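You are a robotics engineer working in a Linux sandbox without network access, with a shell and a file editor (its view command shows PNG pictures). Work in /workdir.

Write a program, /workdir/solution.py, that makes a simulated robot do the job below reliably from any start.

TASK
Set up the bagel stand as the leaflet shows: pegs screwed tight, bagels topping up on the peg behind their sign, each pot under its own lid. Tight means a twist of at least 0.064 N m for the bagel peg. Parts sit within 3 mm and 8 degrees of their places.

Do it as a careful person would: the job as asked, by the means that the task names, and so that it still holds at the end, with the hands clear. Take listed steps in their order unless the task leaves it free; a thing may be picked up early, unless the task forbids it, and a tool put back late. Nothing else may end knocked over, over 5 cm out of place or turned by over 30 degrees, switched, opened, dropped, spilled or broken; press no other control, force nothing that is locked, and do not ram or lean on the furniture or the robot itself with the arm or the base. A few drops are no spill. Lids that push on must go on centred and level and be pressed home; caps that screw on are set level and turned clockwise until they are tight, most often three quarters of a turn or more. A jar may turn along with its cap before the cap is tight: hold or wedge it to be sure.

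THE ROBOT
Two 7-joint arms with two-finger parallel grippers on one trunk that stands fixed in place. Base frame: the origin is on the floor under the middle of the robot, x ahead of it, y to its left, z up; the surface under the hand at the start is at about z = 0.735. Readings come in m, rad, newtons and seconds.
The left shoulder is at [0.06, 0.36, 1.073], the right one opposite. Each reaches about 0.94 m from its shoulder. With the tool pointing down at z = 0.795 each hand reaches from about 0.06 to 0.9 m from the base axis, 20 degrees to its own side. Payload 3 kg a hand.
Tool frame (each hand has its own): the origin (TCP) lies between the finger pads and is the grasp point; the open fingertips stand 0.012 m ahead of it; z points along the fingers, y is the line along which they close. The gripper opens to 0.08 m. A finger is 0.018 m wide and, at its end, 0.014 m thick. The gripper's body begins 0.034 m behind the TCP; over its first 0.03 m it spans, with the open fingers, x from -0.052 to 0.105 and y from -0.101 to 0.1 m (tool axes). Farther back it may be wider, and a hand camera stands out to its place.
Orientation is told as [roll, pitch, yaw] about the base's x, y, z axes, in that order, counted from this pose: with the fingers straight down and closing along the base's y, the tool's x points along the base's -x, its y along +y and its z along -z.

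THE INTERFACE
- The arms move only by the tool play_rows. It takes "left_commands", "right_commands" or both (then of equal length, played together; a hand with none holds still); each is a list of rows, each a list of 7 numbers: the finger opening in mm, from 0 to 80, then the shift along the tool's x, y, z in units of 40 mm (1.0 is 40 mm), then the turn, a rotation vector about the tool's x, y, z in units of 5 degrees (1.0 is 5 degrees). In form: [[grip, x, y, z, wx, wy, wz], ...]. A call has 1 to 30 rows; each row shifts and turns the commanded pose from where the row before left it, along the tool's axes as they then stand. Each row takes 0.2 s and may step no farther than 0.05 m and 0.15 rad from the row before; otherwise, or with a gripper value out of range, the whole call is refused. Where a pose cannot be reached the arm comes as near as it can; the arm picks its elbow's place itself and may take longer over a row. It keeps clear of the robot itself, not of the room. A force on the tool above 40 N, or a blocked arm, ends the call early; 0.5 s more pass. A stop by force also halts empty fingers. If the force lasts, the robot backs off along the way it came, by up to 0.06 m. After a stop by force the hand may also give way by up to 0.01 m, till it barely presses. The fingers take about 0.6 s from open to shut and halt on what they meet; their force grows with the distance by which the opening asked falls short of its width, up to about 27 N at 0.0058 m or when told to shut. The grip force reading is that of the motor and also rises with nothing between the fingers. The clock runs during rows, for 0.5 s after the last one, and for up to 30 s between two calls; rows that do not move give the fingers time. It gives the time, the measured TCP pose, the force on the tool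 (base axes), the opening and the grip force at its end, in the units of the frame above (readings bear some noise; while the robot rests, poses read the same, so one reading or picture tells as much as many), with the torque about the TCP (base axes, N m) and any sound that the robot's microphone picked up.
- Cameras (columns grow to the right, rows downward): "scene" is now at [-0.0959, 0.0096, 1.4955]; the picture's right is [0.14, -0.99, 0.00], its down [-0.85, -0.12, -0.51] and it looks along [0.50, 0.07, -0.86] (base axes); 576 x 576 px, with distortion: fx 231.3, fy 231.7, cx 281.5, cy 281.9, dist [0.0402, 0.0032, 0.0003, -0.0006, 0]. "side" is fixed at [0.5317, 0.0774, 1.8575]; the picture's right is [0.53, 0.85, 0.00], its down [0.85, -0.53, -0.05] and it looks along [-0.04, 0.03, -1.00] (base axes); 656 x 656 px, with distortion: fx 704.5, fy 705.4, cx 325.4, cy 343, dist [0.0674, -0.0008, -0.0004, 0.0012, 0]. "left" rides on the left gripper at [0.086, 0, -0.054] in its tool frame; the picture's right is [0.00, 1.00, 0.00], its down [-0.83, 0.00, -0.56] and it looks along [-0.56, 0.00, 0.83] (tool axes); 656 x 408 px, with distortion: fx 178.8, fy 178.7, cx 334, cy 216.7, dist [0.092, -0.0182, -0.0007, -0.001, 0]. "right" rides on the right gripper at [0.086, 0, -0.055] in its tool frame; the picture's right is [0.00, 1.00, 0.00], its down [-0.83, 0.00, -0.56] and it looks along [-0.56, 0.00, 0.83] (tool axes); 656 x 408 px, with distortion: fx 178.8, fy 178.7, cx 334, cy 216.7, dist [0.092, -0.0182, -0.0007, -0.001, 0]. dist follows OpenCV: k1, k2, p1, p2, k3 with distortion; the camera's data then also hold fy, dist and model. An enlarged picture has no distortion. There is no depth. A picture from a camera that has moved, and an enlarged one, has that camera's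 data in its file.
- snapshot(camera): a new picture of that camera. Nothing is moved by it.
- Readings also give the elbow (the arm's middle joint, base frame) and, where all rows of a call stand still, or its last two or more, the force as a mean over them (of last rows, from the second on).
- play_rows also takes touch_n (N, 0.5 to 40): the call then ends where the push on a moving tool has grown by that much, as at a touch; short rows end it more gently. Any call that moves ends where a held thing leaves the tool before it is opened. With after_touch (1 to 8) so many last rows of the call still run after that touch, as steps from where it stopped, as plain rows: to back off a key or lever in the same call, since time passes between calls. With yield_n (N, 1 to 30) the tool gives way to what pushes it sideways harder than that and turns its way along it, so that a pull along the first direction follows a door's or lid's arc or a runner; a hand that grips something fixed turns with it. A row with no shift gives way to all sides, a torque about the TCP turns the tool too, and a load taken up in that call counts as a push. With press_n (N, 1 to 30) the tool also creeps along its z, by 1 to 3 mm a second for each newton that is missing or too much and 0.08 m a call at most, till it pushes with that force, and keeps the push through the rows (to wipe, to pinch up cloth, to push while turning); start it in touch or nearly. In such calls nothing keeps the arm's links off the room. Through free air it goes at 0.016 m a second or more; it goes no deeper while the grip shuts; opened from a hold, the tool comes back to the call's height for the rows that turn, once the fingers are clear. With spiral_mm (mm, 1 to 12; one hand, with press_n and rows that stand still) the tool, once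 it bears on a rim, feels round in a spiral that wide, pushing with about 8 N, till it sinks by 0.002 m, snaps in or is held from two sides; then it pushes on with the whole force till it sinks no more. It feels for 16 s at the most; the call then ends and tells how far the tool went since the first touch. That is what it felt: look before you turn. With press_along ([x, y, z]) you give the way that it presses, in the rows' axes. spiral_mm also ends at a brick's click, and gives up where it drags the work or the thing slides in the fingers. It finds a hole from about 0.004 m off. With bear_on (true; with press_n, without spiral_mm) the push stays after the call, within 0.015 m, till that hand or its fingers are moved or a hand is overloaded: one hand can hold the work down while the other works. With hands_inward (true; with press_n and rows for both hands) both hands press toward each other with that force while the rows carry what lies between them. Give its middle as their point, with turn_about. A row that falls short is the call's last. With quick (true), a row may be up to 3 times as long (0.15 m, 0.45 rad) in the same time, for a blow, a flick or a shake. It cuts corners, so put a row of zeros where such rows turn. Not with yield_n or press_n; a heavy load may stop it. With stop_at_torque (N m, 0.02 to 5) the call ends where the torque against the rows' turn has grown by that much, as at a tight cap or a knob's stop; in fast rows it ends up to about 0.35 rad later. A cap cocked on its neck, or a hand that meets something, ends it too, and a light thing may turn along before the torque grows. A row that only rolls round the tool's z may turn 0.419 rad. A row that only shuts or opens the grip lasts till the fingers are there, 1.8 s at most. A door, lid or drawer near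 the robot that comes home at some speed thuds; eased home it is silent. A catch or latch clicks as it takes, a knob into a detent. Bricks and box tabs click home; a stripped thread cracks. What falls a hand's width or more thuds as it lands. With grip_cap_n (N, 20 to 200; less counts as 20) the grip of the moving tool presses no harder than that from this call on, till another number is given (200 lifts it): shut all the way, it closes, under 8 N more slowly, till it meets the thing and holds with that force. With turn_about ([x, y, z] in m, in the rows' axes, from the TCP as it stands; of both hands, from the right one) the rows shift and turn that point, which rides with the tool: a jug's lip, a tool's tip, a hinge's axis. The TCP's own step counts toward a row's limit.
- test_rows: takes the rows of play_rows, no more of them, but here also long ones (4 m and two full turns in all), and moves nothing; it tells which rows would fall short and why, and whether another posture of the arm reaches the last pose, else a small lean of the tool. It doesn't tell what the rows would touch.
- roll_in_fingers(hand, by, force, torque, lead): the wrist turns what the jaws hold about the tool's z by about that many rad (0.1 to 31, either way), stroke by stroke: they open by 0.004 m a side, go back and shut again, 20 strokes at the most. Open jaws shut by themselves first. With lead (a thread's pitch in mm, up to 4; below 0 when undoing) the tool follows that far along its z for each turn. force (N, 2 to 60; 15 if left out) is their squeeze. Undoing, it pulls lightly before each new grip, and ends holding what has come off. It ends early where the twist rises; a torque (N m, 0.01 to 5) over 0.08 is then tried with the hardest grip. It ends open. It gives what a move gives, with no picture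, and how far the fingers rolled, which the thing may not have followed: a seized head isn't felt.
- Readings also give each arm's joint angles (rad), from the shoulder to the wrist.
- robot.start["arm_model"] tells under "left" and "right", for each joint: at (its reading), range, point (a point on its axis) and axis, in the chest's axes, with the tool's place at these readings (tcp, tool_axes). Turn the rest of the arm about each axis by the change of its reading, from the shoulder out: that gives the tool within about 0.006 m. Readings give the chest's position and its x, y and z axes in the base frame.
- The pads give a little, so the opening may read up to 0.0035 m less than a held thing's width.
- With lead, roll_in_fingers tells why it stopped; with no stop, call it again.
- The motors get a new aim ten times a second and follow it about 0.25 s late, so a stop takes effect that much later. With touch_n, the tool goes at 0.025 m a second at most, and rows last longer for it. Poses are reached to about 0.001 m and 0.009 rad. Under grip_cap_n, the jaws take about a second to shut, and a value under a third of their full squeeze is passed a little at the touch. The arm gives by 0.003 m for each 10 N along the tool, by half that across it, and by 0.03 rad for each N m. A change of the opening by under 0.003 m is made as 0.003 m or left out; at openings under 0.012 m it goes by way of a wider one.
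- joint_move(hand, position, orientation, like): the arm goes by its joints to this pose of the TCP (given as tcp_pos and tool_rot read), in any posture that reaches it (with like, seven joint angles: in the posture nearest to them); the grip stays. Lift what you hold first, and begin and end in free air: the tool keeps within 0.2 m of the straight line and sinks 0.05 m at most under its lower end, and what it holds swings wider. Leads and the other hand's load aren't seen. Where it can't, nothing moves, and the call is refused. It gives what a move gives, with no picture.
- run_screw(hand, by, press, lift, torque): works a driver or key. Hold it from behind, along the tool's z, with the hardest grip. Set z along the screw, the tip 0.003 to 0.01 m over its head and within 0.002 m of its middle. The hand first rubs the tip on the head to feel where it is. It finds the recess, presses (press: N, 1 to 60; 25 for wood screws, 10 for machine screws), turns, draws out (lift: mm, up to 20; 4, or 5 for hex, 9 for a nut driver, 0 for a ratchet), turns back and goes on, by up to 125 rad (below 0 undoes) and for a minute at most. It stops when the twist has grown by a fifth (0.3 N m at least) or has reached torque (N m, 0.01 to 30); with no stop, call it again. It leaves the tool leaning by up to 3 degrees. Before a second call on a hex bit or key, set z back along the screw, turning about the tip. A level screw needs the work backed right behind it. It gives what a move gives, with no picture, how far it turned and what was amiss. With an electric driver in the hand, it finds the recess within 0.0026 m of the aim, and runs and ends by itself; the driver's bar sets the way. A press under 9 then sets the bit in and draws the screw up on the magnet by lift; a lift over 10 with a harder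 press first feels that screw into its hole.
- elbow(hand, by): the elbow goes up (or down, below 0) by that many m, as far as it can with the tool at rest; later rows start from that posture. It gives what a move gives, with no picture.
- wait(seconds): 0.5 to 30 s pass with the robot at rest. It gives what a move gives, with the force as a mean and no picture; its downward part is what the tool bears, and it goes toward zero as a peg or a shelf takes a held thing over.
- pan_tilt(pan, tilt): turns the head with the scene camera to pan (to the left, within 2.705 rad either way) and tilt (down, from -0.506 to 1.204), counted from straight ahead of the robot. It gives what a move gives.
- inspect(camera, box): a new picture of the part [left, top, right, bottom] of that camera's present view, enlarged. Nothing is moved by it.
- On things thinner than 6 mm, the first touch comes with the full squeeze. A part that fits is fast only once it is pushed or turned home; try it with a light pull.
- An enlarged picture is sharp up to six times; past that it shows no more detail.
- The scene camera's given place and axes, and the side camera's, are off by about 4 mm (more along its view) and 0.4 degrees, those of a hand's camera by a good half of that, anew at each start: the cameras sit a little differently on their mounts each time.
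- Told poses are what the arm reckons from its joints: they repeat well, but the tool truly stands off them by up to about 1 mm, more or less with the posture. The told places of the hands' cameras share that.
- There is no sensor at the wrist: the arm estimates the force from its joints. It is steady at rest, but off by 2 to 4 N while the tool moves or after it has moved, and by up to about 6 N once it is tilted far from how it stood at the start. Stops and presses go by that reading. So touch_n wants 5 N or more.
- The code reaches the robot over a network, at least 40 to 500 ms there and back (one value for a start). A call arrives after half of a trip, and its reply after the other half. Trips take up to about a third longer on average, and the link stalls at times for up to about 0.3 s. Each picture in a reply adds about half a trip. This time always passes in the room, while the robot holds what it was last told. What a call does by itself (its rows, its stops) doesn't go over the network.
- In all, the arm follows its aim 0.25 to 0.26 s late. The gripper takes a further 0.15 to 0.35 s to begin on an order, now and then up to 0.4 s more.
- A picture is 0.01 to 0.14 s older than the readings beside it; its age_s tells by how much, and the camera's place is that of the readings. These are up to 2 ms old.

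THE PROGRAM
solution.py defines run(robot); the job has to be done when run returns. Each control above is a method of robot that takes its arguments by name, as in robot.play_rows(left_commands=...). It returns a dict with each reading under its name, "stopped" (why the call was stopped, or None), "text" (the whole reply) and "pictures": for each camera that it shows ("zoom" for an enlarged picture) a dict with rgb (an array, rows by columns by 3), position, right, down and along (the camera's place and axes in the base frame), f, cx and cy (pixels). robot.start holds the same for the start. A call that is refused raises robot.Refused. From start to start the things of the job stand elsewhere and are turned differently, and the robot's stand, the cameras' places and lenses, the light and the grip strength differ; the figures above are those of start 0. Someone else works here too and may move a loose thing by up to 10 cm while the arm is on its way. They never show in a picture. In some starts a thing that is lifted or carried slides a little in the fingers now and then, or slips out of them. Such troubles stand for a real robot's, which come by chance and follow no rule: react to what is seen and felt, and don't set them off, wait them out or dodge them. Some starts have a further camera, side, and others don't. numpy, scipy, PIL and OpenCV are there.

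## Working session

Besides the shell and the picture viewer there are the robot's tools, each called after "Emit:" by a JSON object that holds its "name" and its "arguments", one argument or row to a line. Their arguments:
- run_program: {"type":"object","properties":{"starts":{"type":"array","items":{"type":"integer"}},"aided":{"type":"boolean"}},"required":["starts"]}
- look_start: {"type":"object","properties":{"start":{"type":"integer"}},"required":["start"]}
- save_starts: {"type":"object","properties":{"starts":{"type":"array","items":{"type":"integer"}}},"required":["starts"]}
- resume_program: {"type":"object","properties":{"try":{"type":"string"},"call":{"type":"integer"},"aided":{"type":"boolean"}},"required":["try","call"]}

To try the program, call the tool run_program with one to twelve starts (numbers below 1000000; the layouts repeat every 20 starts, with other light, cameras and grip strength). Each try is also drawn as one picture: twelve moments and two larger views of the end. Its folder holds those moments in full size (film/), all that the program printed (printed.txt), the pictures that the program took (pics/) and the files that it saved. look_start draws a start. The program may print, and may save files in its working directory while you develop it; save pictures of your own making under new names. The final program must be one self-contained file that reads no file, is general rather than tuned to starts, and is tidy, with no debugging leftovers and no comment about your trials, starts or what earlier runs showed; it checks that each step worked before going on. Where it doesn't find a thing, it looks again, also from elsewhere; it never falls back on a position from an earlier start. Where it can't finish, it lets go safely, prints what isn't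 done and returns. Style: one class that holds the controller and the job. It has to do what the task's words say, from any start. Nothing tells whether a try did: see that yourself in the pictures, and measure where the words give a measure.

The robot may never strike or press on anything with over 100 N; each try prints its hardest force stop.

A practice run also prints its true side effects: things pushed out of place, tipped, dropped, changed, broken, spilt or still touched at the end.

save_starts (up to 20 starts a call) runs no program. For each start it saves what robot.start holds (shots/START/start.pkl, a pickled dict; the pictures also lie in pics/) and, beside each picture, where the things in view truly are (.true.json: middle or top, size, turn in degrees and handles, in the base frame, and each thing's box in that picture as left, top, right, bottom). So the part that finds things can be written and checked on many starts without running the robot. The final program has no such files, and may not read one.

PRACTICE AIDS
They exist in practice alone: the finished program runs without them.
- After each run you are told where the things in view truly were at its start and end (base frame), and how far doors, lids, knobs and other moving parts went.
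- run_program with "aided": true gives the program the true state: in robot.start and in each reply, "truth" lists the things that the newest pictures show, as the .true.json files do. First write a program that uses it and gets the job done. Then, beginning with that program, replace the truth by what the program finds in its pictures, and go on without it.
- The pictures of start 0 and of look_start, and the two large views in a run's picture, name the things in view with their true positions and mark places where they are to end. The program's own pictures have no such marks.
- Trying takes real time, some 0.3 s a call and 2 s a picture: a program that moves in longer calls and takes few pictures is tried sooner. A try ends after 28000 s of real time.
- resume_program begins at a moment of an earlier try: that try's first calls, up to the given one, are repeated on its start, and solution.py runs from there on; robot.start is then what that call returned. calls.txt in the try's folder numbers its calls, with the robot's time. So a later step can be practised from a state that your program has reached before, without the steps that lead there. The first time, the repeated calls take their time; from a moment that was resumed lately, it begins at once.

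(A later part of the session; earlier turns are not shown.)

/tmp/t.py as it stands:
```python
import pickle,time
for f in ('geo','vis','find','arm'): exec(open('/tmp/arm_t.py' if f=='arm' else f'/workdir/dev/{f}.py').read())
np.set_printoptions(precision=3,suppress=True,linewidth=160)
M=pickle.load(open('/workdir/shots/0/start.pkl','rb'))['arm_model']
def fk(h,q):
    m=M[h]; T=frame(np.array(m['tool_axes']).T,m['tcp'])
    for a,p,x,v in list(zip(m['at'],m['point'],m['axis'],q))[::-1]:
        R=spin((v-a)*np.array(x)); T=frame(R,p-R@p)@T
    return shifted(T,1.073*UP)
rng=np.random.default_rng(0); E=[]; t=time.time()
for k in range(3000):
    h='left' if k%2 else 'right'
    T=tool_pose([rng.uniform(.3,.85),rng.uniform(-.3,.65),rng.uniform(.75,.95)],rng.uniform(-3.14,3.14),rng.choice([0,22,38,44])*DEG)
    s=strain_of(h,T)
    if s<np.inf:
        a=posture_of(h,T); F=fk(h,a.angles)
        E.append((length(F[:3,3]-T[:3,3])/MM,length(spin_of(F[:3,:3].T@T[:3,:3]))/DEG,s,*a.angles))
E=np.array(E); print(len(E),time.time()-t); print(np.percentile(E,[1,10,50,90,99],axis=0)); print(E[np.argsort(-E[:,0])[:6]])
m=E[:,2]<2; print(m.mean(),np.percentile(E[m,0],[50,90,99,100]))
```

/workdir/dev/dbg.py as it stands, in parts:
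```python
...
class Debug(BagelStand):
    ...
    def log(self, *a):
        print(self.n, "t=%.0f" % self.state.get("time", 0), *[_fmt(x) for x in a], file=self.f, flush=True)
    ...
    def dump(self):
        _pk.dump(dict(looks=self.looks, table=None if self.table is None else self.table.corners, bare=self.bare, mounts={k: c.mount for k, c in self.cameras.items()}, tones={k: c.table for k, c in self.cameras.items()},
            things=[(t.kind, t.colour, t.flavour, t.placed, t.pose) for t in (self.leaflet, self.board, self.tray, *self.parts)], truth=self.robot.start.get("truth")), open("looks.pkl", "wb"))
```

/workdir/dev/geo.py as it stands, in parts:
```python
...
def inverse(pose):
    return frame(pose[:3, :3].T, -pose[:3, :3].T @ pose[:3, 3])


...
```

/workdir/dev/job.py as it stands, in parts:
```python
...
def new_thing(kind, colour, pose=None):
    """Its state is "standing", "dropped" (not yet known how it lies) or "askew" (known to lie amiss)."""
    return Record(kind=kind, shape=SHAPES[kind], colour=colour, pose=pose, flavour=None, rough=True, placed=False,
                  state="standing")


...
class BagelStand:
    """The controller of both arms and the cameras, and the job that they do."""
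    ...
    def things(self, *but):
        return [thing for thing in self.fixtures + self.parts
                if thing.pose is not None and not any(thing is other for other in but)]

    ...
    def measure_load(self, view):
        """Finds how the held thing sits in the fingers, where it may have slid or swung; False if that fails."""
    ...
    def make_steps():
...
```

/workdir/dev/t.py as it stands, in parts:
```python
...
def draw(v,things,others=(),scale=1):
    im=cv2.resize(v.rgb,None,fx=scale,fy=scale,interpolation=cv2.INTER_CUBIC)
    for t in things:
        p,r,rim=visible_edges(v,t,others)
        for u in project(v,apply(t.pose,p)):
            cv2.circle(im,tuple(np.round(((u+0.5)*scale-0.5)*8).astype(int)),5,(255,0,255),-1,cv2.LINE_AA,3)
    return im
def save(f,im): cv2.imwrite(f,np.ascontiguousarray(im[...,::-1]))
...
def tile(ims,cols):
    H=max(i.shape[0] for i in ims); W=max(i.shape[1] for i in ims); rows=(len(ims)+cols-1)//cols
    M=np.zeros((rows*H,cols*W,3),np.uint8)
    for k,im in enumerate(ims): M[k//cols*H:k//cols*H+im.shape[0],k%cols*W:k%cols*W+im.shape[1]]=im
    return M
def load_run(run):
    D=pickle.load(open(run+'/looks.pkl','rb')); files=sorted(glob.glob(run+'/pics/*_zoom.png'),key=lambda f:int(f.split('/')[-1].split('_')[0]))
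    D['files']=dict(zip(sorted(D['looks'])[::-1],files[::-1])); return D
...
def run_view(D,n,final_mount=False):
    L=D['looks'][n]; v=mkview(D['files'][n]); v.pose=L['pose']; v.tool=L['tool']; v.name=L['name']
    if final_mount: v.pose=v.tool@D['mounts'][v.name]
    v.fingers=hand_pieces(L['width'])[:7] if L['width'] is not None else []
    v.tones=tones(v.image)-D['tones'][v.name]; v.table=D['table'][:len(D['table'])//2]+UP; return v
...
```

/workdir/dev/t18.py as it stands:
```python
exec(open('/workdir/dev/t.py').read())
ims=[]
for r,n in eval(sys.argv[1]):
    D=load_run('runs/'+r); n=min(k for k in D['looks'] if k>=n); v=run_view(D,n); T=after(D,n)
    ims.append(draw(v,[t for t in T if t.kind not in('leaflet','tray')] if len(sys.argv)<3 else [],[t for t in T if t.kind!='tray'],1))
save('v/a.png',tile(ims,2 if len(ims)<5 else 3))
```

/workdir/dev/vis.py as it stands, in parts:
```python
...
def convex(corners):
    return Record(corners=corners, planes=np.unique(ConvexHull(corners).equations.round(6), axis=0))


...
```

Emit:
{"name": "run_program", "arguments": {
  "starts": [100,101,103,105,108,109]
}}

```text
start 100: the program ran to its end; ended at 1912 s after 1009 calls; force stops 0; side effects: none; picture: runs/027_start100/film.png
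truly, at the start (base frame, m): bagel board middle [0.48, 0.133, 0.751], turned -168.0 degrees; sesame bagel middle [0.46, 0.448, 0.752], turned -89.0 degrees; sesame bagel middle [0.371, 0.534, 0.752], turned -19.0 degrees; sesame bagel middle [0.561, 0.359, 0.752], turned -133.0 degrees; sesame sign middle [0.603, -0.109, 0.752], turned -103.0 degrees; poppy bagel middle [0.547, 0.538, 0.752], turned -64.0 degrees; poppy bagel middle [0.372, 0.446, 0.752], turned 6.0 degrees; poppy bagel middle [0.462, 0.36, 0.752], turned 76.0 degrees; poppy sign middle [0.563, -0.176, 0.752], turned -112.0 degrees; onion bagel middle [0.374, 0.358, 0.752], turned -39.0 degrees; onion bagel middle [0.459, 0.536, 0.752], turned 31.0 degrees; onion bagel middle [0.548, 0.45, 0.752], turned 101.0 degrees; onion sign middle [0.61, -0.036, 0.752], turned -84.0 degrees; blue spread pot middle [0.464, -0.144, 0.752], turned -98.0 degrees; blue pot lid middle [0.349, -0.096, 0.748], turned -95.0 degrees; green spread pot middle [0.45, -0.051, 0.752], turned -71.0 degrees
truly, at the end (base frame, m): bagel board middle [0.48, 0.132, 0.751], turned -169.0 degrees; sesame bagel middle [0.46, 0.448, 0.752], turned -89.0 degrees; sesame bagel middle [0.371, 0.534, 0.752], turned -19.0 degrees; sesame bagel middle [0.592, 0.1, 0.782], turned -120.0 degrees; sesame sign middle [0.577, 0.157, 0.77], turned -169.0 degrees; poppy bagel middle [0.547, 0.538, 0.752], turned -64.0 degrees; poppy bagel middle [0.372, 0.446, 0.752], turned 6.0 degrees; poppy bagel middle [0.462, 0.36, 0.752], turned 76.0 degrees; poppy sign middle [0.601, -0.116, 0.752], turned 120.0 degrees; onion bagel middle [0.374, 0.358, 0.752], turned -39.0 degrees; onion bagel middle [0.459, 0.536, 0.752], turned 31.0 degrees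; onion bagel middle [0.548, 0.45, 0.752], turned 101.0 degrees; onion sign middle [0.381, 0.118, 0.77], turned 11.0 degrees; blue spread pot middle [0.517, 0.202, 0.77], turned -87.0 degrees; blue pot lid middle [0.518, 0.202, 0.794], turned -76.0 degrees; green spread pot middle [0.45, -0.051, 0.752], turned -70.0 degrees
not done: beech peg, beech peg, poppy bagel, poppy sign
CRASH

start 101: the program ran to its end; ended at 2322 s after 1199 calls; force stops 1, the hardest at 40 N; side effects: none; picture: runs/027_start101/film.png
truly, at the start (base frame, m): bagel board middle [0.622, 0.217, 0.751], turned -78.0 degrees; sesame bagel middle [0.621, 0.565, 0.752], turned -90.0 degrees; sesame bagel middle [0.534, 0.653, 0.752], turned -20.0 degrees; sesame bagel middle [0.709, 0.476, 0.752], turned 50.0 degrees; sesame sign middle [0.67, -0.118, 0.752], turned -113.0 degrees; poppy bagel middle [0.71, 0.652, 0.752], turned -65.0 degrees; poppy bagel middle [0.533, 0.565, 0.752], turned 5.0 degrees; poppy bagel middle [0.621, 0.477, 0.752], turned 75.0 degrees; poppy sign middle [0.689, -0.197, 0.752], turned -178.0 degrees; onion bagel middle [0.533, 0.477, 0.752], turned -40.0 degrees; onion bagel middle [0.622, 0.653, 0.752], turned 30.0 degrees; onion bagel middle [0.709, 0.564, 0.752], turned 100.0 degrees; onion sign middle [0.814, 0.038, 0.752], turned -127.0 degrees; blue spread pot middle [0.608, -0.153, 0.752], turned -78.0 degrees; blue pot lid middle [0.486, -0.045, 0.748], turned -90.0 degrees; green spread pot middle [0.623, -0.038, 0.752], turned -109.0 degrees
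truly, at the end (base frame, m): bagel board middle [0.621, 0.218, 0.751], turned -77.0 degrees; sesame bagel middle [0.622, 0.564, 0.752], turned -90.0 degrees; sesame bagel middle [0.652, 0.327, 0.782], turned -38.0 degrees; sesame bagel middle [0.807, 0.476, 0.745], turned -124.0 degrees; sesame sign middle [0.593, -0.232, 0.74], turned -135.0 degrees; poppy bagel middle [0.71, 0.652, 0.752], turned -65.0 degrees; poppy bagel middle [0.674, 0.23, 0.782], turned -25.0 degrees; poppy bagel middle [0.621, 0.476, 0.752], turned 75.0 degrees; poppy sign middle [0.615, 0.217, 0.77], turned 103.0 degrees; onion bagel middle [0.533, 0.477, 0.752], turned -40.0 degrees; onion bagel middle [0.622, 0.652, 0.752], turned 30.0 degrees; onion bagel middle [0.71, 0.564, 0.752], turned 100.0 degrees; onion sign middle [0.637, 0.12, 0.77], turned 103.0 degrees; blue spread pot middle [0.552, 0.253, 0.77], turned -57.0 degrees; blue pot lid middle [0.553, 0.253, 0.794], turned -60.0 degrees; green spread pot middle [0.623, -0.038, 0.752], turned -109.0 degrees
not done: sesame sign

start 103: the program ran to its end; ended at 1936 s after 1000 calls; force stops 0; side effects: none; picture: runs/027_start103/film.png
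truly, at the start (base frame, m): bagel board middle [0.632, 0.279, 0.751], turned -12.0 degrees; sesame bagel middle [0.666, 0.598, 0.752], turned -101.0 degrees; sesame bagel middle [0.596, 0.701, 0.752], turned -31.0 degrees; sesame bagel middle [0.736, 0.495, 0.752], turned 39.0 degrees; sesame sign middle [0.74, 0.003, 0.752], turned -82.0 degrees; poppy bagel middle [0.769, 0.667, 0.752], turned -76.0 degrees; poppy bagel middle [0.58, 0.615, 0.752], turned -6.0 degrees; poppy bagel middle [0.649, 0.511, 0.752], turned 64.0 degrees; poppy sign middle [0.67, -0.175, 0.752], turned -72.0 degrees; onion bagel middle [0.563, 0.528, 0.752], turned -51.0 degrees; onion bagel middle [0.683, 0.684, 0.752], turned 19.0 degrees; onion bagel middle [0.752, 0.581, 0.752], turned 89.0 degrees; onion sign middle [0.57, 0.072, 0.752], turned -70.0 degrees; blue spread pot middle [0.62, -0.067, 0.752], turned -85.0 degrees; blue pot lid middle [0.5, 0.071, 0.748], turned -86.0 degrees; green spread pot middle [0.624, 0.013, 0.752], turned -87.0 degrees
truly, at the end (base frame, m): bagel board middle [0.632, 0.279, 0.751], turned -11.0 degrees; sesame bagel middle [0.666, 0.598, 0.752], turned -101.0 degrees; sesame bagel middle [0.543, 0.355, 0.782], turned -59.0 degrees; sesame bagel middle [0.722, 0.486, 0.752], turned 46.0 degrees; sesame sign middle [0.532, 0.293, 0.77], turned -11.0 degrees; poppy bagel middle [0.769, 0.667, 0.752], turned -76.0 degrees; poppy bagel middle [0.642, 0.332, 0.782], turned -7.0 degrees; poppy bagel middle [0.649, 0.511, 0.752], turned 64.0 degrees; poppy sign middle [0.63, 0.274, 0.77], turned -12.0 degrees; onion bagel middle [0.563, 0.528, 0.752], turned -51.0 degrees; onion bagel middle [0.683, 0.684, 0.752], turned 19.0 degrees; onion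 bagel middle [0.752, 0.581, 0.752], turned 89.0 degrees; onion sign middle [0.661, 0.13, 0.76], turned 88.0 degrees; blue spread pot middle [0.571, 0.23, 0.77], turned -55.0 degrees; blue pot lid middle [0.571, 0.23, 0.794], turned 17.0 degrees; green spread pot middle [0.624, 0.019, 0.752], turned -86.0 degrees
not done: onion sign

start 105: the program ran to its end; ended at 2111 s after 1061 calls; force stops 0; side effects: none; picture: runs/027_start105/film.png
truly, at the start (base frame, m): bagel board middle [0.562, 0.227, 0.751], turned -19.0 degrees; sesame bagel middle [0.585, 0.596, 0.752], turned -74.0 degrees; sesame bagel middle [0.476, 0.656, 0.752], turned -4.0 degrees; sesame bagel middle [0.694, 0.535, 0.752], turned 66.0 degrees; sesame sign middle [0.593, -0.039, 0.752], turned -84.0 degrees; poppy bagel middle [0.646, 0.705, 0.752], turned -49.0 degrees; poppy bagel middle [0.501, 0.571, 0.752], turned 21.0 degrees; poppy bagel middle [0.61, 0.511, 0.752], turned 91.0 degrees; poppy sign middle [0.709, -0.064, 0.752], turned -91.0 degrees; onion bagel middle [0.525, 0.487, 0.752], turned -24.0 degrees; onion bagel middle [0.561, 0.68, 0.752], turned 46.0 degrees; onion bagel middle [0.67, 0.62, 0.752], turned 116.0 degrees; onion sign middle [0.594, 0.033, 0.752], turned -114.0 degrees; blue spread pot middle [0.538, -0.068, 0.752], turned -83.0 degrees; blue pot lid middle [0.394, 0.03, 0.748], turned -89.0 degrees; green spread pot middle [0.519, 0.022, 0.752], turned -108.0 degrees
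truly, at the end (base frame, m): bagel board middle [0.562, 0.228, 0.751], turned -19.0 degrees; sesame bagel middle [0.585, 0.596, 0.752], turned -74.0 degrees; sesame bagel middle [0.485, 0.312, 0.782], turned -169.0 degrees; sesame bagel middle [0.694, 0.535, 0.752], turned 66.0 degrees; sesame sign middle [0.518, 0.105, 0.74], turned -19.0 degrees; poppy bagel middle [0.646, 0.705, 0.752], turned -49.0 degrees; poppy bagel middle [0.501, 0.571, 0.752], turned 21.0 degrees; poppy bagel middle [0.579, 0.28, 0.782], turned 31.0 degrees; poppy sign middle [0.56, 0.223, 0.77], turned 161.0 degrees; onion bagel middle [0.525, 0.487, 0.752], turned -24.0 degrees; onion bagel middle [0.561, 0.68, 0.752], turned 46.0 degrees; onion bagel middle [0.67, 0.62, 0.752], turned 116.0 degrees; onion sign middle [0.65, 0.184, 0.777], turned 166.0 degrees; blue spread pot middle [0.495, 0.188, 0.77], turned -77.0 degrees; blue pot lid middle [0.496, 0.188, 0.794], turned -83.0 degrees; green spread pot middle [0.519, 0.022, 0.752], turned -108.0 degrees
not done: sesame sign

start 108: the program ran to its end; ended at 1441 s after 780 calls; force stops 1, the hardest at 40 N; side effects: none; picture: runs/027_start108/film.png
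truly, at the start (base frame, m): bagel board middle [0.431, 0.135, 0.751], turned -108.0 degrees; sesame bagel middle [0.451, 0.464, 0.752], turned -86.0 degrees; sesame bagel middle [0.357, 0.546, 0.752], turned -16.0 degrees; sesame bagel middle [0.545, 0.383, 0.752], turned 54.0 degrees; sesame sign middle [0.474, -0.228, 0.752], turned -93.0 degrees; poppy bagel middle [0.532, 0.558, 0.752], turned -61.0 degrees; poppy bagel middle [0.363, 0.458, 0.752], turned 9.0 degrees; poppy bagel middle [0.457, 0.376, 0.752], turned 79.0 degrees; poppy sign middle [0.602, -0.193, 0.752], turned -13.0 degrees; onion bagel middle [0.369, 0.37, 0.752], turned -36.0 degrees; onion bagel middle [0.444, 0.552, 0.752], turned 34.0 degrees; onion bagel middle [0.538, 0.471, 0.752], turned 104.0 degrees; onion sign middle [0.5, -0.091, 0.752], turned 35.0 degrees; blue spread pot middle [0.411, -0.2, 0.752], turned -85.0 degrees; blue pot lid middle [0.308, -0.122, 0.748], turned -92.0 degrees; green spread pot middle [0.392, -0.104, 0.752], turned -85.0 degrees
truly, at the end (base frame, m): bagel board middle [0.43, 0.135, 0.751], turned -109.0 degrees; sesame bagel middle [0.451, 0.464, 0.752], turned -86.0 degrees; sesame bagel middle [0.357, 0.546, 0.752], turned -16.0 degrees; sesame bagel middle [0.514, 0.212, 0.782], turned 44.0 degrees; sesame sign middle [0.458, 0.231, 0.77], turned 71.0 degrees; poppy bagel middle [0.484, 0.119, 0.782], turned -161.0 degrees; poppy bagel middle [0.363, 0.458, 0.752], turned 9.0 degrees; poppy bagel middle [0.457, 0.376, 0.752], turned 79.0 degrees; poppy sign middle [0.425, 0.137, 0.77], turned -109.0 degrees; onion bagel middle [0.369, 0.37, 0.752], turned -36.0 degrees; onion bagel middle [0.444, 0.552, 0.752], turned 34.0 degrees;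 onion bagel middle [0.539, 0.471, 0.752], turned 104.0 degrees; onion sign middle [0.392, 0.043, 0.77], turned -109.0 degrees; blue spread pot middle [0.436, -0.086, 0.759], turned 28.0 degrees; blue pot lid middle [0.308, -0.122, 0.748], turned -92.0 degrees; green spread pot middle [0.391, -0.104, 0.752], turned -85.0 degrees
not done: blue pot, blue lid

start 109: the program ran to its end; ended at 1542 s after 829 calls; force stops 1, the hardest at 40 N; side effects: none; picture: runs/027_start109/film.png
truly, at the start (base frame, m): bagel board middle [0.442, 0.248, 0.751], turned 169.0 degrees; sesame bagel middle [0.425, 0.541, 0.752], turned -82.0 degrees; sesame bagel middle [0.326, 0.616, 0.752], turned -12.0 degrees; sesame bagel middle [0.524, 0.465, 0.752], turned 58.0 degrees; sesame sign middle [0.495, -0.07, 0.752], turned 5.0 degrees; poppy bagel middle [0.501, 0.64, 0.752], turned -57.0 degrees; poppy bagel middle [0.338, 0.529, 0.752], turned 13.0 degrees; poppy bagel middle [0.437, 0.453, 0.752], turned 83.0 degrees; poppy sign middle [0.413, -0.209, 0.752], turned -144.0 degrees; onion bagel middle [0.35, 0.442, 0.752], turned -32.0 degrees; onion bagel middle [0.413, 0.628, 0.752], turned 38.0 degrees; onion bagel middle [0.512, 0.552, 0.752], turned 108.0 degrees; onion sign middle [0.469, -0.016, 0.752], turned -102.0 degrees; blue spread pot middle [0.401, -0.139, 0.752], turned -76.0 degrees; blue pot lid middle [0.411, -0.015, 0.748], turned -69.0 degrees; green spread pot middle [0.505, 0.066, 0.752], turned 28.0 degrees
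truly, at the end (base frame, m): bagel board middle [0.442, 0.247, 0.751], turned 169.0 degrees; sesame bagel middle [0.425, 0.541, 0.752], turned -82.0 degrees; sesame bagel middle [0.326, 0.616, 0.752], turned -12.0 degrees; sesame bagel middle [0.529, 0.173, 0.782], turned 24.0 degrees; sesame sign middle [0.636, 0.007, 0.76], turned 53.0 degrees; poppy bagel middle [0.608, -0.125, 0.745], turned 172.0 degrees; poppy bagel middle [0.338, 0.529, 0.752], turned 13.0 degrees; poppy bagel middle [0.43, 0.194, 0.782], turned 11.0 degrees; poppy sign middle [0.442, 0.253, 0.77], turned 168.0 degrees; onion bagel middle [0.35, 0.442, 0.752], turned -32.0 degrees; onion bagel middle [0.414, 0.628, 0.752], turned 38.0 degrees; onion bagel middle [0.512, 0.552, 0.752], turned 108.0 degrees; onion sign middle [0.345, 0.272, 0.77], turned -12.0 degrees; blue spread pot middle [0.504, 0.296, 0.77], turned -46.0 degrees; blue pot lid middle [0.504, 0.296, 0.794], turned -29.0 degrees; green spread pot middle [0.505, 0.066, 0.752], turned 28.0 degrees
not done: sesame sign
```

```bash
cd /workdir; cat > dev/s5.py <<'E'
import sys,re,glob
for d in sorted(glob.glob('runs/%s_start*'%sys.argv[1])):
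    if len(sys.argv)>2 and not any(d.endswith(a) for a in sys.argv[2:]): continue
    print('==',d); out=[]; last=None
    for l in open(d+'/log.txt'):
        w=l.split()
        if len(w)<3: continue
        if w[2]=='STEP':
            if w[3]!=last: print(' '.join(out)); out=['%s %s:'%(w[4],w[5])]; last=w[3]
        elif w[2]=='DROPPED': out.append('D%s'%w[0])
        elif w[2]=='examined': out.append('<%s %s %s/%s>'%(w[0],w[4][:2],w[-2].split('.')[0],w[-1].split('.')[0]))
        elif w[2]=='REPORT':
            t=l.split(':',1)[-1].strip()
            if 'held thing left' not in t: out.append('[%s %s]'%(w[0],t[:22]))
        elif w[2]=='plan' and w[6]!='None' and out[-1]!='via': out.append('via')
    print(' '.join(out))
E
python dev/s5.py 027
```

```text
== runs/027_start100

beech peg: D41 <52 as 100/-0> [52 no hand can bring it t] <59 as 100/-0> [59 no hand can bring it t] <66 as 101/-0> [66 no hand can bring it t]
beech peg: <135 as 100/-0> [135 no hand can bring it t] <142 as 100/-0> [142 no hand can bring it t] <149 as 100/-0> [149 no hand can bring it t] <156 as 100/-0> [156 no hand can bring it t] D195 <206 as 99/-0> <212 as 100/-0> [212 no hand can bring it t] <219 as 99/-0> <225 as 100/-0> [225 no hand can bring it t] <232 as 99/-0> <238 as 100/-0> [238 no hand can bring it t]
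beech peg: <245 as 99/-0> <251 as 100/-0> [251 no hand can bring it t] <258 as 99/0> <264 as 100/-0> [264 no hand can bring it t] <271 as 99/-0> <277 as 100/-0> [277 no hand can bring it t] <284 as 99/0> <290 as 101/-0> [290 no hand can bring it t] <331 as 99/-0> [331 no hand can bring it t] <338 as 99/0> <345 as 100/-0> [345 no hand can bring it t] <352 as 99/-0> <358 as 101/-0> [358 no hand can bring it t] <365 as 99/0> <371 as 100/-0> [371 no hand can bring it t]
sesame bagel: D394 <405 as 8/-2> <430 st 3/-0>
sesame sign: via [488 the fingers met someth] via [523 it could not be taken] via [539 the fingers met someth] via [566 it could not be taken] via D627 <638 as 21/0> <659 st 0/0>
poppy sign: D700 <711 as 179/0> [711 no hand can bring it t] <721 as 179/-0> [721 no hand can bring it t] <728 as 179/-0> [728 no hand can bring it t] <766 as 179/-1> [766 no hand can bring it t] <773 as 179/-0> [773 no hand can bring it t] <780 as 179/-1> [780 no hand can bring it t] <787 as 179/-0> [787 no hand can bring it t]
onion sign: D803 <814 as 90/0> via <839 as 91/-0> <866 st 0/-0>
blue pot: D917 <928 st 0/0>
blue lid: D969 <983 st 1/0> [1009 beech peg, beech peg, ]
== runs/027_start101

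beech peg: via D60 <71 st 0/0>
beech peg: via D138 <150 as 15/-0> <168 st 0/-0>
beech peg: via D239 <251 st 0/-0>
sesame bagel: D316 <327 as 8/2> <361 st 4/-1>
poppy bagel: D416 <427 as 174/0> via <459 as 175/0> <494 st 3/0>
sesame sign: [541 it slid in the fingers] D561 [572 it is not where it was] [581 it is not where it was] <620 as 70/-1> via <638 as 71/-1> <657 as 89/0> [665 the fingers met someth] <674 as 91/-0> via <693 as 91/0> <715 st 0/0> [733 it slid in the fingers] [757 the fingers missed it] <771 as 88/0> via <790 as 91/-0> <813 st 0/0> [829 it slid in the fingers]
poppy sign: D852 <864 st 0/-0>
onion sign: D906 [916 it does not sit in its] <922 as 90/0> via <943 as 88/-0> <966 st 0/-0>
blue pot: D1023 [1034 it is not where it was] [1047 it is not where it was] [1061 it is not where it was] <1100 as 0/34> <1119 st 0/0>
blue lid: D1161 <1172 st 2/0> [1199 sesame sign]
== runs/027_start103

beech peg: via D65 <76 as 100/-0> <98 st 0/-0> via
beech peg: via D183 <194 st 0/-0>
beech peg: via D256 <267 st 0/0>
sesame bagel: D324 <335 st 2/-0>
poppy bagel: D391 <402 as 1/20> <430 st 4/-1>
sesame sign: D482 [492 it does not sit in its] <500 as 89/0> via <521 as 72/-1> <545 as 89/-0> <570 st 0/1>
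poppy sign: D610 <622 st 1/0> [640 it slid in the fingers]
onion sign: D685 [698 it is not where it was] [713 it is not where it was] [728 it is not where it was] [765 it is not where it was] [780 it is not where it was] [793 it is not where it was] [806 it is not where it was]
blue pot: D821 <832 st 0/0>
blue lid: D875 <888 as 138/0> via <911 as 138/0> via <929 as 153/-0> via [939 the fingers missed it] <950 as 138/-0> <973 st 0/0> [1000 onion sign]
== runs/027_start105

beech peg: D44 <55 st 0/-0>
beech peg: D102 <113 st 0/-0>
beech peg: via D182 <193 st 0/-0>
sesame bagel: D249 <260 as 10/1> <301 st 3/0> [341 it slipped out of the ] <352 st 4/-1>
poppy bagel: D419 <430 as 8/1> <469 st 3/0>
sesame sign: via D562 <576 as 20/0> [576 no hand can bring it t] <583 as 21/-0> [583 no hand can bring it t] <590 as 21/0> [590 no hand can bring it t] <633 as 21/-0> [633 no hand can bring it t] <640 as 21/-0> [640 no hand can bring it t] <647 as 21/0> [647 no hand can bring it t] <654 as 21/0> [654 no hand can bring it t]
poppy sign: D672 <685 st 0/0>
onion sign: D727
blue pot: D751 [761 it does not sit in its] <770 st 0/0>
blue lid: D806 [816 it does not sit in its] [822 it is not where it was] [849 it is not where it was] [876 it is not where it was] [928 it is not where it was] [954 it is not where it was] <981 as 86/7> <1005 as 139/0> <1033 st 0/0> [1061 sesame sign]
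== runs/027_start108

beech peg: D40 <51 st 0/-0>
beech peg: D93 <104 as 100/-0> [111 the fingers met someth] <119 as 100/-0> via <137 as 100/-0> <160 st 0/-0>
beech peg: D207 <218 st 0/-0>
sesame bagel: D274 <285 st 4/-1>
poppy bagel: D338 <349 st 3/-0>
sesame sign: D396 <407 st 0/0> via
poppy sign: D468 <479 as 92/-1> via <497 as 92/-0> <522 st 0/-0> [538 it slid in the fingers]
onion sign: D600 <611 st 0/0>
blue pot: D686 [697 it is not where it was] <710 as 89/-0> [710 no hand can bring it t] <717 as 89/0> [717 no hand can bring it t] <756 as 89/-0> [756 no hand can bring it t] <763 as 89/0> [763 no hand can bring it t] <770 as 89/0> [770 no hand can bring it t] <777 as 89/0> [777 no hand can bring it t] [780 blue pot, blue lid]
== runs/027_start109

beech peg: D39 <53 as 15/-0> <74 st 0/-0>
beech peg: D116 <127 st 0/-0>
beech peg: D169 <180 st 0/-0>
sesame bagel: D237 <248 st 4/-0>
poppy bagel: D301 <312 as 7/-2> <334 st 3/-0>
sesame sign: D388 <399 as 80/-7> [402 the left hand was stop] <409 as 67/-9> [409 no hand can bring it t] <416 as 61/-9> [416 no hand can bring it t] [460 it is not where it was] [479 it is not where it was] <494 as 90/-10> via [501 it is not where it was] [513 it is not where it was]
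poppy sign: D531 <542 st 0/0> via
onion sign: D606 <619 as 89/-0> via <640 as 91/-0> [652 the fingers missed it] <663 as 88/-0> <696 st 1/0>
blue pot: D742 <753 st 0/0>
blue lid: D791 <802 st 0/0> [829 sesame sign]
```

```bash
cd /workdir; awk '$1>=727 && $1<=738' runs/027_start105/log.txt | grep -vE "joints|locate" | cut -c1-170; echo; awk '($1>=530 && $1<=542)||($1>=722&&$1<=758)||($1>=820&&$1<=830)' runs/027_start101/log.txt | grep -E "plan|grip|load|REPORT|STOP|touch" | cut -c1-150; grep -h "40 N\|above" runs/027_start10[189]/log.txt | cut -c1-130; grep -hE "^(63[0-9]|640) .* (plan|load|grip)" runs/027_start103/log.txt | cut -c1-150;  grep -hE "^(52[0-9]|53[0-8]) .* (plan|load|grip)" runs/027_start108/log.txt | cut -c1-150
```

```text
727 t=1478 DROPPED sign [0.6547 0.1932 0.8072]
727 t=1478 REPORT onion sign: the right hand was stopped: the held thing left the tool
733 t=1483 board 0.896 [1.3 -1.8 -0] 0.0211
733 t=1483 placed onion sign 0.861 0.229 1 [-1.9 -4.7 4.1] [0.4 -0.7 3.5]
735 t=1487 board 0.991 [-0.1251 0.2554 0.3816] -0.0141
735 t=1487 placed onion sign 0.508 0.558 1 [-1.8 -2.8 -6.1] [2.3 -0.6 2.3]
737 t=1491 board 0.885 [0.2712 -0.4094 -0.0359] -0.0261
737 t=1491 placed onion sign 0.836 0.417 1 [-3.3 -1.3 -1.3] [0 -0.7 3.6]
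737 t=1491 STEP 8 blue pot

530 t=1095 plan left -2.64 via None pick [0.669 -0.1198 0.7682] 66 12 put [0.5932 0.3149 0.7862] 89.5
539 t=1108 grip 49.2 30.9 [0.261 -0.6439 0.2921]
541 t=1110 load 0.824 0.705 0.915 [0.3 0.2 3.4] [-2.2 -10.8 -1.5]
541 t=1110 REPORT sesame sign: it slid in the fingers
731 t=1491 grip 49.4 31.3 [0.1397 -0.0701 -0.2252]
733 t=1492 load 0.878 0.656 0.957 [0.2 -0.1 2.9] [1.5 -11.3 1.4]
733 t=1492 REPORT sesame sign: it slid in the fingers
735 t=1494 load 0.865 0.728 0.95 [0.1 0 2.4] [1.4 -10.4 1.4]
741 t=1499 plan left -4.61 via None pick [0.5815 -0.2773 0.768] 51.7 12 put [0.5934 0.3144 0.7862] 89.1
745 t=1502 plan left -2.77 via None pick [0.5571 -0.2542 0.7682] 38.4 12 put [0.5934 0.3144 0.7862] 89.1
754 t=1513 grip 0 23.8 [0.1357 -0.4424 0.3612]
757 t=1517 REPORT sesame sign: the fingers missed it
827 t=1661 grip 49.4 30.6 [-0.1261 -0.4071 0.1619]
829 t=1662 load 0.865 0.726 0.946 [0 0.1 2.8] [1.1 -11 1.6]
829 t=1662 REPORT sesame sign: it slid in the fingers
334 t=781 play_rows STOPPED stopped in row 1 (left hand): the force on the tool passed its limit at 40 N (the readings 
686 t=1241 play_rows STOPPED stopped in row 23 (left hand): the force on the tool passed its limit at 40 N (the reading 
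402 t=813 play_rows STOPPED stopped in row 17 (left hand): the force on the tool passed its limit at 40 N (the reading 
402 t=813 REPORT sesame sign: the left hand was stopped: stopped in row 17 (left hand): the force on the tool passed its limit at 
636 t=1270 grip 49.1 32 [-0.0758 0.2748 0.3421]
638 t=1271 load 1 0.784 0.866 [-0.3543 -0.311 0.4832] [0.5449 -0.1356 0.5181]
640 t=1277 load 1 0.82 0.862 [-1.6 -0.5 5.4] [0.3638 -0.2344 0.1938]
524 t=1029 plan right -4.69 via None pick [0.6175 -0.0757 0.7682] 42 12 put [0.4243 0.1371 0.7862] -140
533 t=1045 grip 49.3 30.9 [0.4411 0.0633 -0.4197]
535 t=1046 load 0.946 0.795 0.708 [0.5 -0.7 3.4] [1.7 -8.5 2]
538 t=1054 load 0.973 0.886 0.876 [0.6 -0 5.3] [-1.6 -11.9 -1.1]
```

```bash
cd /workdir; python dev/t18.py "[('027_start105',731),('027_start101',540),('027_start101',732),('027_start101',828),('027_start103',639),('027_start108',537)]"; python -c "
import cv2; im=cv2.imread('/workdir/v/a.png'); cv2.imwrite('/workdir/v/a.png',cv2.resize(im,None,fx=0.8,fy=0.8,interpolation=cv2.INTER_AREA))"
```

```text
(no output)
```

View /workdir/v/a.png

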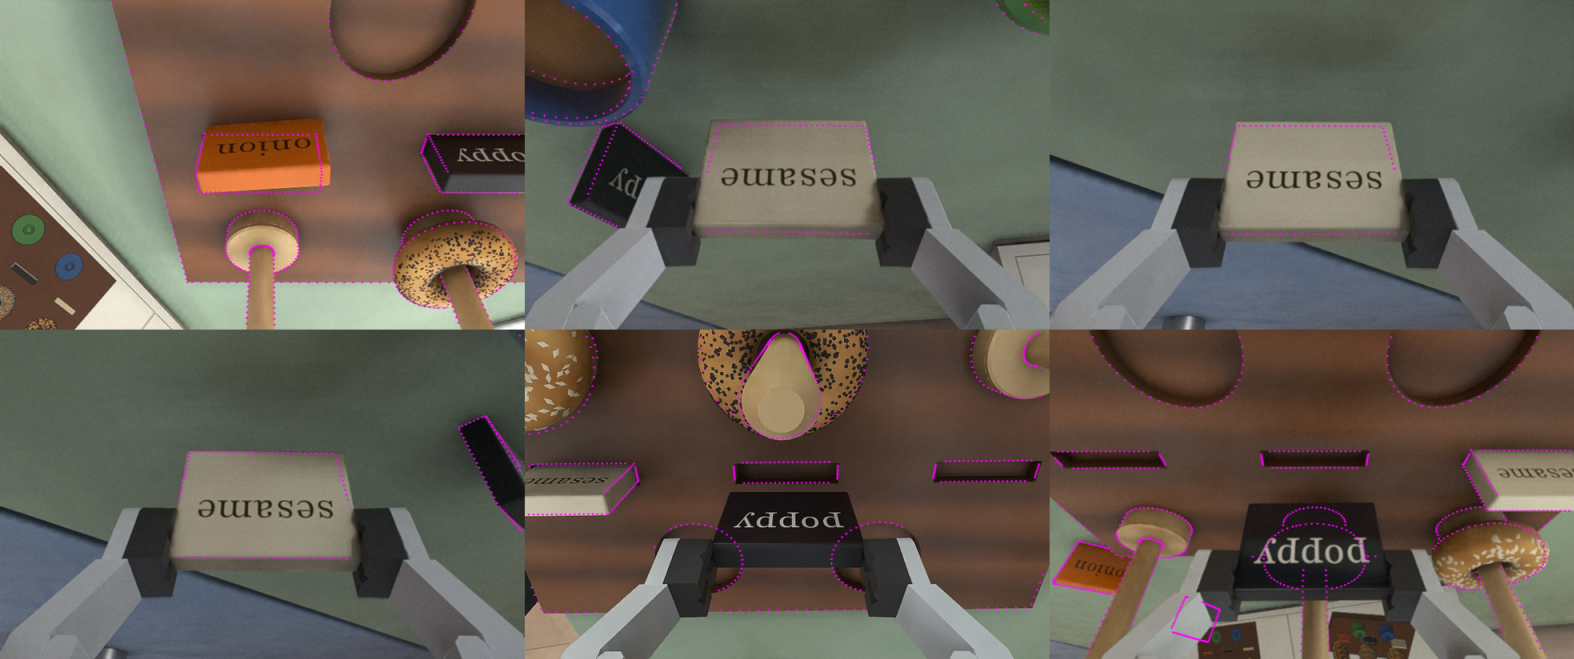

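```bash
cd /workdir; cat > dev/s6.py <<'E'
import sys,re,glob,numpy as np
rows=[]
for d in sorted(glob.glob('runs/02[2-9]_start*')+glob.glob('runs/03*_start*')):
    kind=None
    for l in open(d+'/log.txt'):
        w=l.replace('[',' ').replace(']',' ').split()
        if len(w)<3: continue
        if w[2]=='STEP': kind=w[5]
        if kind!=sys.argv[1]: continue
        if w[2]=='plan': i=w.index('pick'); tilt=-round(float(w[i+5])); first=True
        if w[2]=='grip': width=float(w[3])
        if w[2]=='load' and w[3]!='hidden' and first: rows.append((tilt,round(width/10),*map(float,w[-6:]),d[5:],w[0])); first=False
for key in sorted({r[:2] for r in rows}):
    R=[r for r in rows if r[:2]==key]
    print(key,len(R),'pitch',[round(r[6],0) for r in R][:30] if len(R)<40 else np.percentile([r[6] for r in R],[0,5,25,50,75,95,100]).round(1),'dz',np.percentile([r[4] for r in R],[0,50,100]).round(1))
E
python dev/s6.py sign; python dev/s6.py pot; python dev/s6.py lid
cat > dev/off.py <<'E'
exec(open('/workdir/dev/t.py').read())
exec(open('/workdir/dev/arm.py').read()); exec(open('/workdir/dev/job.py').read())
def job_at(D,n):
    j=BagelStand.__new__(BagelStand); T=[]
    for k,c,fl,pl,p in D['looks'][n]['things']:
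        t=new_thing(k,c,p); t.flavour=fl; t.placed=pl; t.rough=False; T.append(t)
    j.leaflet,j.board,j.tray=j.fixtures=T[:3]; j.parts=T[3:]; j.table=convex(D['table']); j.load=None; j.steps=j.make_steps()
    j.L=[]; j.note=lambda *a:j.L.append(a); return j
def near(D,n): return min(k for k in D['looks'] if k>=n)
E
cat > dev/t31.py <<'E'
exec(open('/workdir/dev/off.py').read())
ims=[]
for r,n,c in [('027_start101',540,'sesame'),('027_start101',732,'sesame'),('027_start108',537,'poppy')]:
    D=load_run('runs/'+r); n=near(D,n); v=run_view(D,n); j=job_at(D,n); th=[t for t in j.parts if t.kind=='sign' and t.colour==c][0]
    g=inverse(th.pose)@v.tool; j.load=Record(thing=th,grasp=g,taken=g)
    a=draw(v,[th],j.things(th,j.tray),2); j.measure_load(v); print(j.L[-1]); b=draw(v,[th],j.things(th,j.tray),2)
    ims+=[a[250:660,380:940],b[250:660,380:940]]
save('v/a.png',tile(ims,2))
E
python dev/t31.py
```

```text
(-32, 5) 2 pitch [1.0, -1.0] dz [-1.7 -1.2 -0.7]
(-22, 5) 6 pitch [-0.0, 1.0, -0.0, 1.0, -1.0, 0.0] dz [-1.9 -0.6 -0.2]
(-12, 1) 2 pitch [-2.0, -3.0] dz [1.1 1.4 1.6]
(-12, 5) 94 pitch [-11.3  -8.8  -0.7  -0.2   0.2   1.2   8.9] dz [-1.1 -0.2  9. ]
(0, 1) 7 pitch [-1.0, 1.0, 1.0, 1.0, -1.0, 1.0, 1.0] dz [-1.  -0.5  0.5]
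(0, 5) 4 pitch [-1.0, -1.0, 0.0, 0.0] dz [-0.3 -0.2 -0.1]
(12, 1) 1 pitch [-2.0] dz [0.7 0.7 0.7]
(12, 5) 7 pitch [-0.0, -0.0, -0.0, -0.0, 0.0, -0.0, -0.0] dz [-0.2  0.3  0.5]
(22, 5) 2 pitch [-1.0, -1.0] dz [0.8 0.9 1. ]
(-12, 5) 3 pitch [-0.0, -0.0, -0.0] dz [-0.9 -0.1  0.3]
(0, 5) 52 pitch [-4.2 -3.2 -1.3 -0.5 -0.4 -0.2 -0.1] dz [-1.5  0.1  1. ]
(12, 5) 4 pitch [-0.0, -0.0, -0.0, -0.0] dz [-0.5 -0.3  0.1]
(0, 1) 58 pitch [-0.6 -0.5 -0.3 -0.1  0.2  0.6  0.8] dz [-1.2 -0.3  0.8]
('load', 0.8378378378378378, 0.6906976744186046, 0.9223054562038043, array([0.256, 0.106, 3.462]), array([ -2.046, -10.62 ,  -1.172]))
('load', 0.8648648648648649, 0.7023255813953488, 0.9674765139356504, array([ 0.067, -0.227,  2.218]), array([  1.679, -11.847,   1.734]))
('load', 0.9733333333333334, 0.8285714285714286, 0.8593849972024914, array([0.191, 0.353, 1.38 ]), array([-2.75 , -3.386, -2.947]))
```

View /workdir/v/a.png

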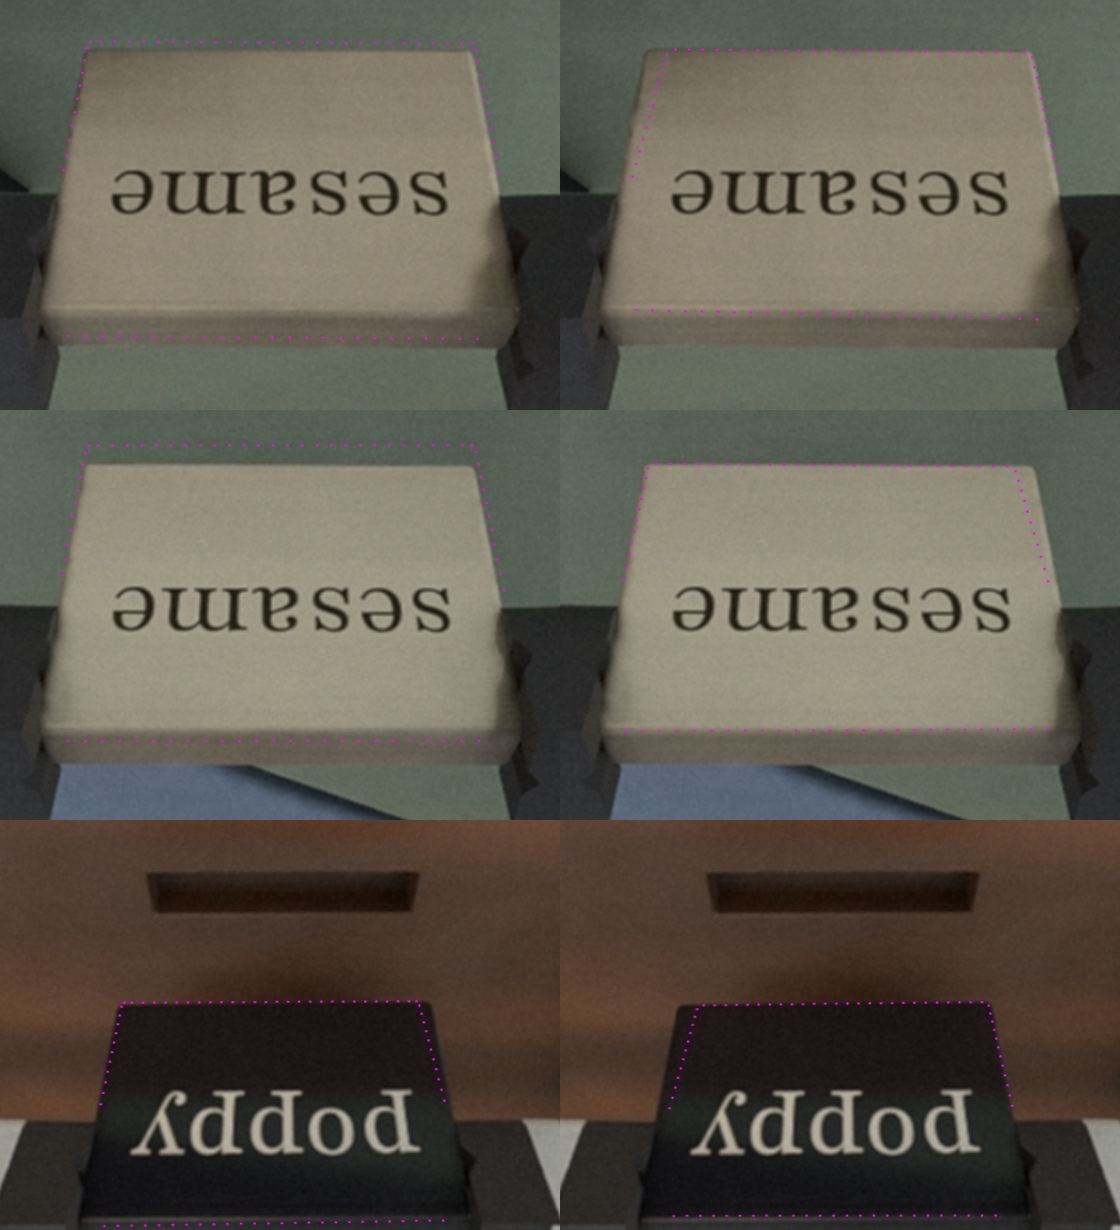

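```bash
cd /workdir; cat > dev/s7.py <<'E'
import sys,re,glob,numpy as np
np.set_printoptions(precision=2,suppress=True,linewidth=170)
rows={}
for d in sorted(glob.glob('runs/02[3-9]_start*')+glob.glob('runs/03*_start*')):
    prev=None
    for l in open(d+'/log.txt'):
        w=l.replace('[',' ').replace(']',' ').split()
        if len(w)>3 and w[2]=='seated': prev='seat'
        if len(w)>3 and w[2]=='REPORT': prev=None
        if len(w)>3 and w[2]=='placed':
            if prev=='seat': v=list(map(float,w[5:])); rows.setdefault(w[4],[]).append(v+[np.linalg.norm(v[3:6]),np.linalg.norm(v[6:9])])
            prev=None
for k,R in rows.items():
    R=np.array(R); print(k,len(R),'share',np.percentile(R[:,0],[0,2,10,50]),'match',np.percentile(R[:,1],[0,2,10,50]),'off',np.percentile(R[:,-2],[50,90,98,100]),'rot',np.percentile(R[:,-1],[50,90,98,100]))
E
python dev/s7.py
cat > dev/mk_loads.py <<'E'
exec(open('/workdir/dev/off.py').read())
out=[]
for d in sorted(glob.glob('runs/02[3-57]_start*')):
    kind=None; k=0
    for l in open(d+'/log.txt'):
        w=l.split()
        if len(w)<3: continue
        if w[2]=='STEP': kind,colour=w[5],w[4]
        if w[2]=='grip': k+=1; first=True
        if w[2]=='load' and w[3]!='hidden': out.append((d,int(w[0]),kind,colour,k,first)); first=False
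pickle.dump(out,open('dev/loads.pkl','wb')); print(len(out),sum(o[2]=='sign' for o in out))
E
python dev/mk_loads.py
```

```text
peg 70 share [0.84 0.89 0.91 0.97] match [0.79 0.81 0.85 0.92] off [0.46 0.95 1.17 1.42] rot [0.37 0.48 0.54 0.61]
bagel 161 share [0.38 0.43 0.5  0.65] match [0.57 0.62 0.73 0.91] off [2.03 3.43 4.29 4.44] rot [0.29 0.7  1.16 1.32]
sign 63 share [0.79 0.82 0.9  0.97] match [-0.25 -0.23 -0.09  0.39] off [1.67 2.69 3.29 3.43] rot [0.37 0.68 0.93 1.07]
pot 39 share [0.63 0.66 0.76 0.79] match [0.14 0.23 0.32 0.47] off [1.02 1.36 1.61 1.72] rot [0.87 1.16 2.52 4.11]
lid 39 share [0.64 0.74 0.79 0.85] match [0.57 0.59 0.74 0.92] off [1.42 1.83 2.17 2.17] rot [0.57 0.92 1.62 2.46]
1324 292
```

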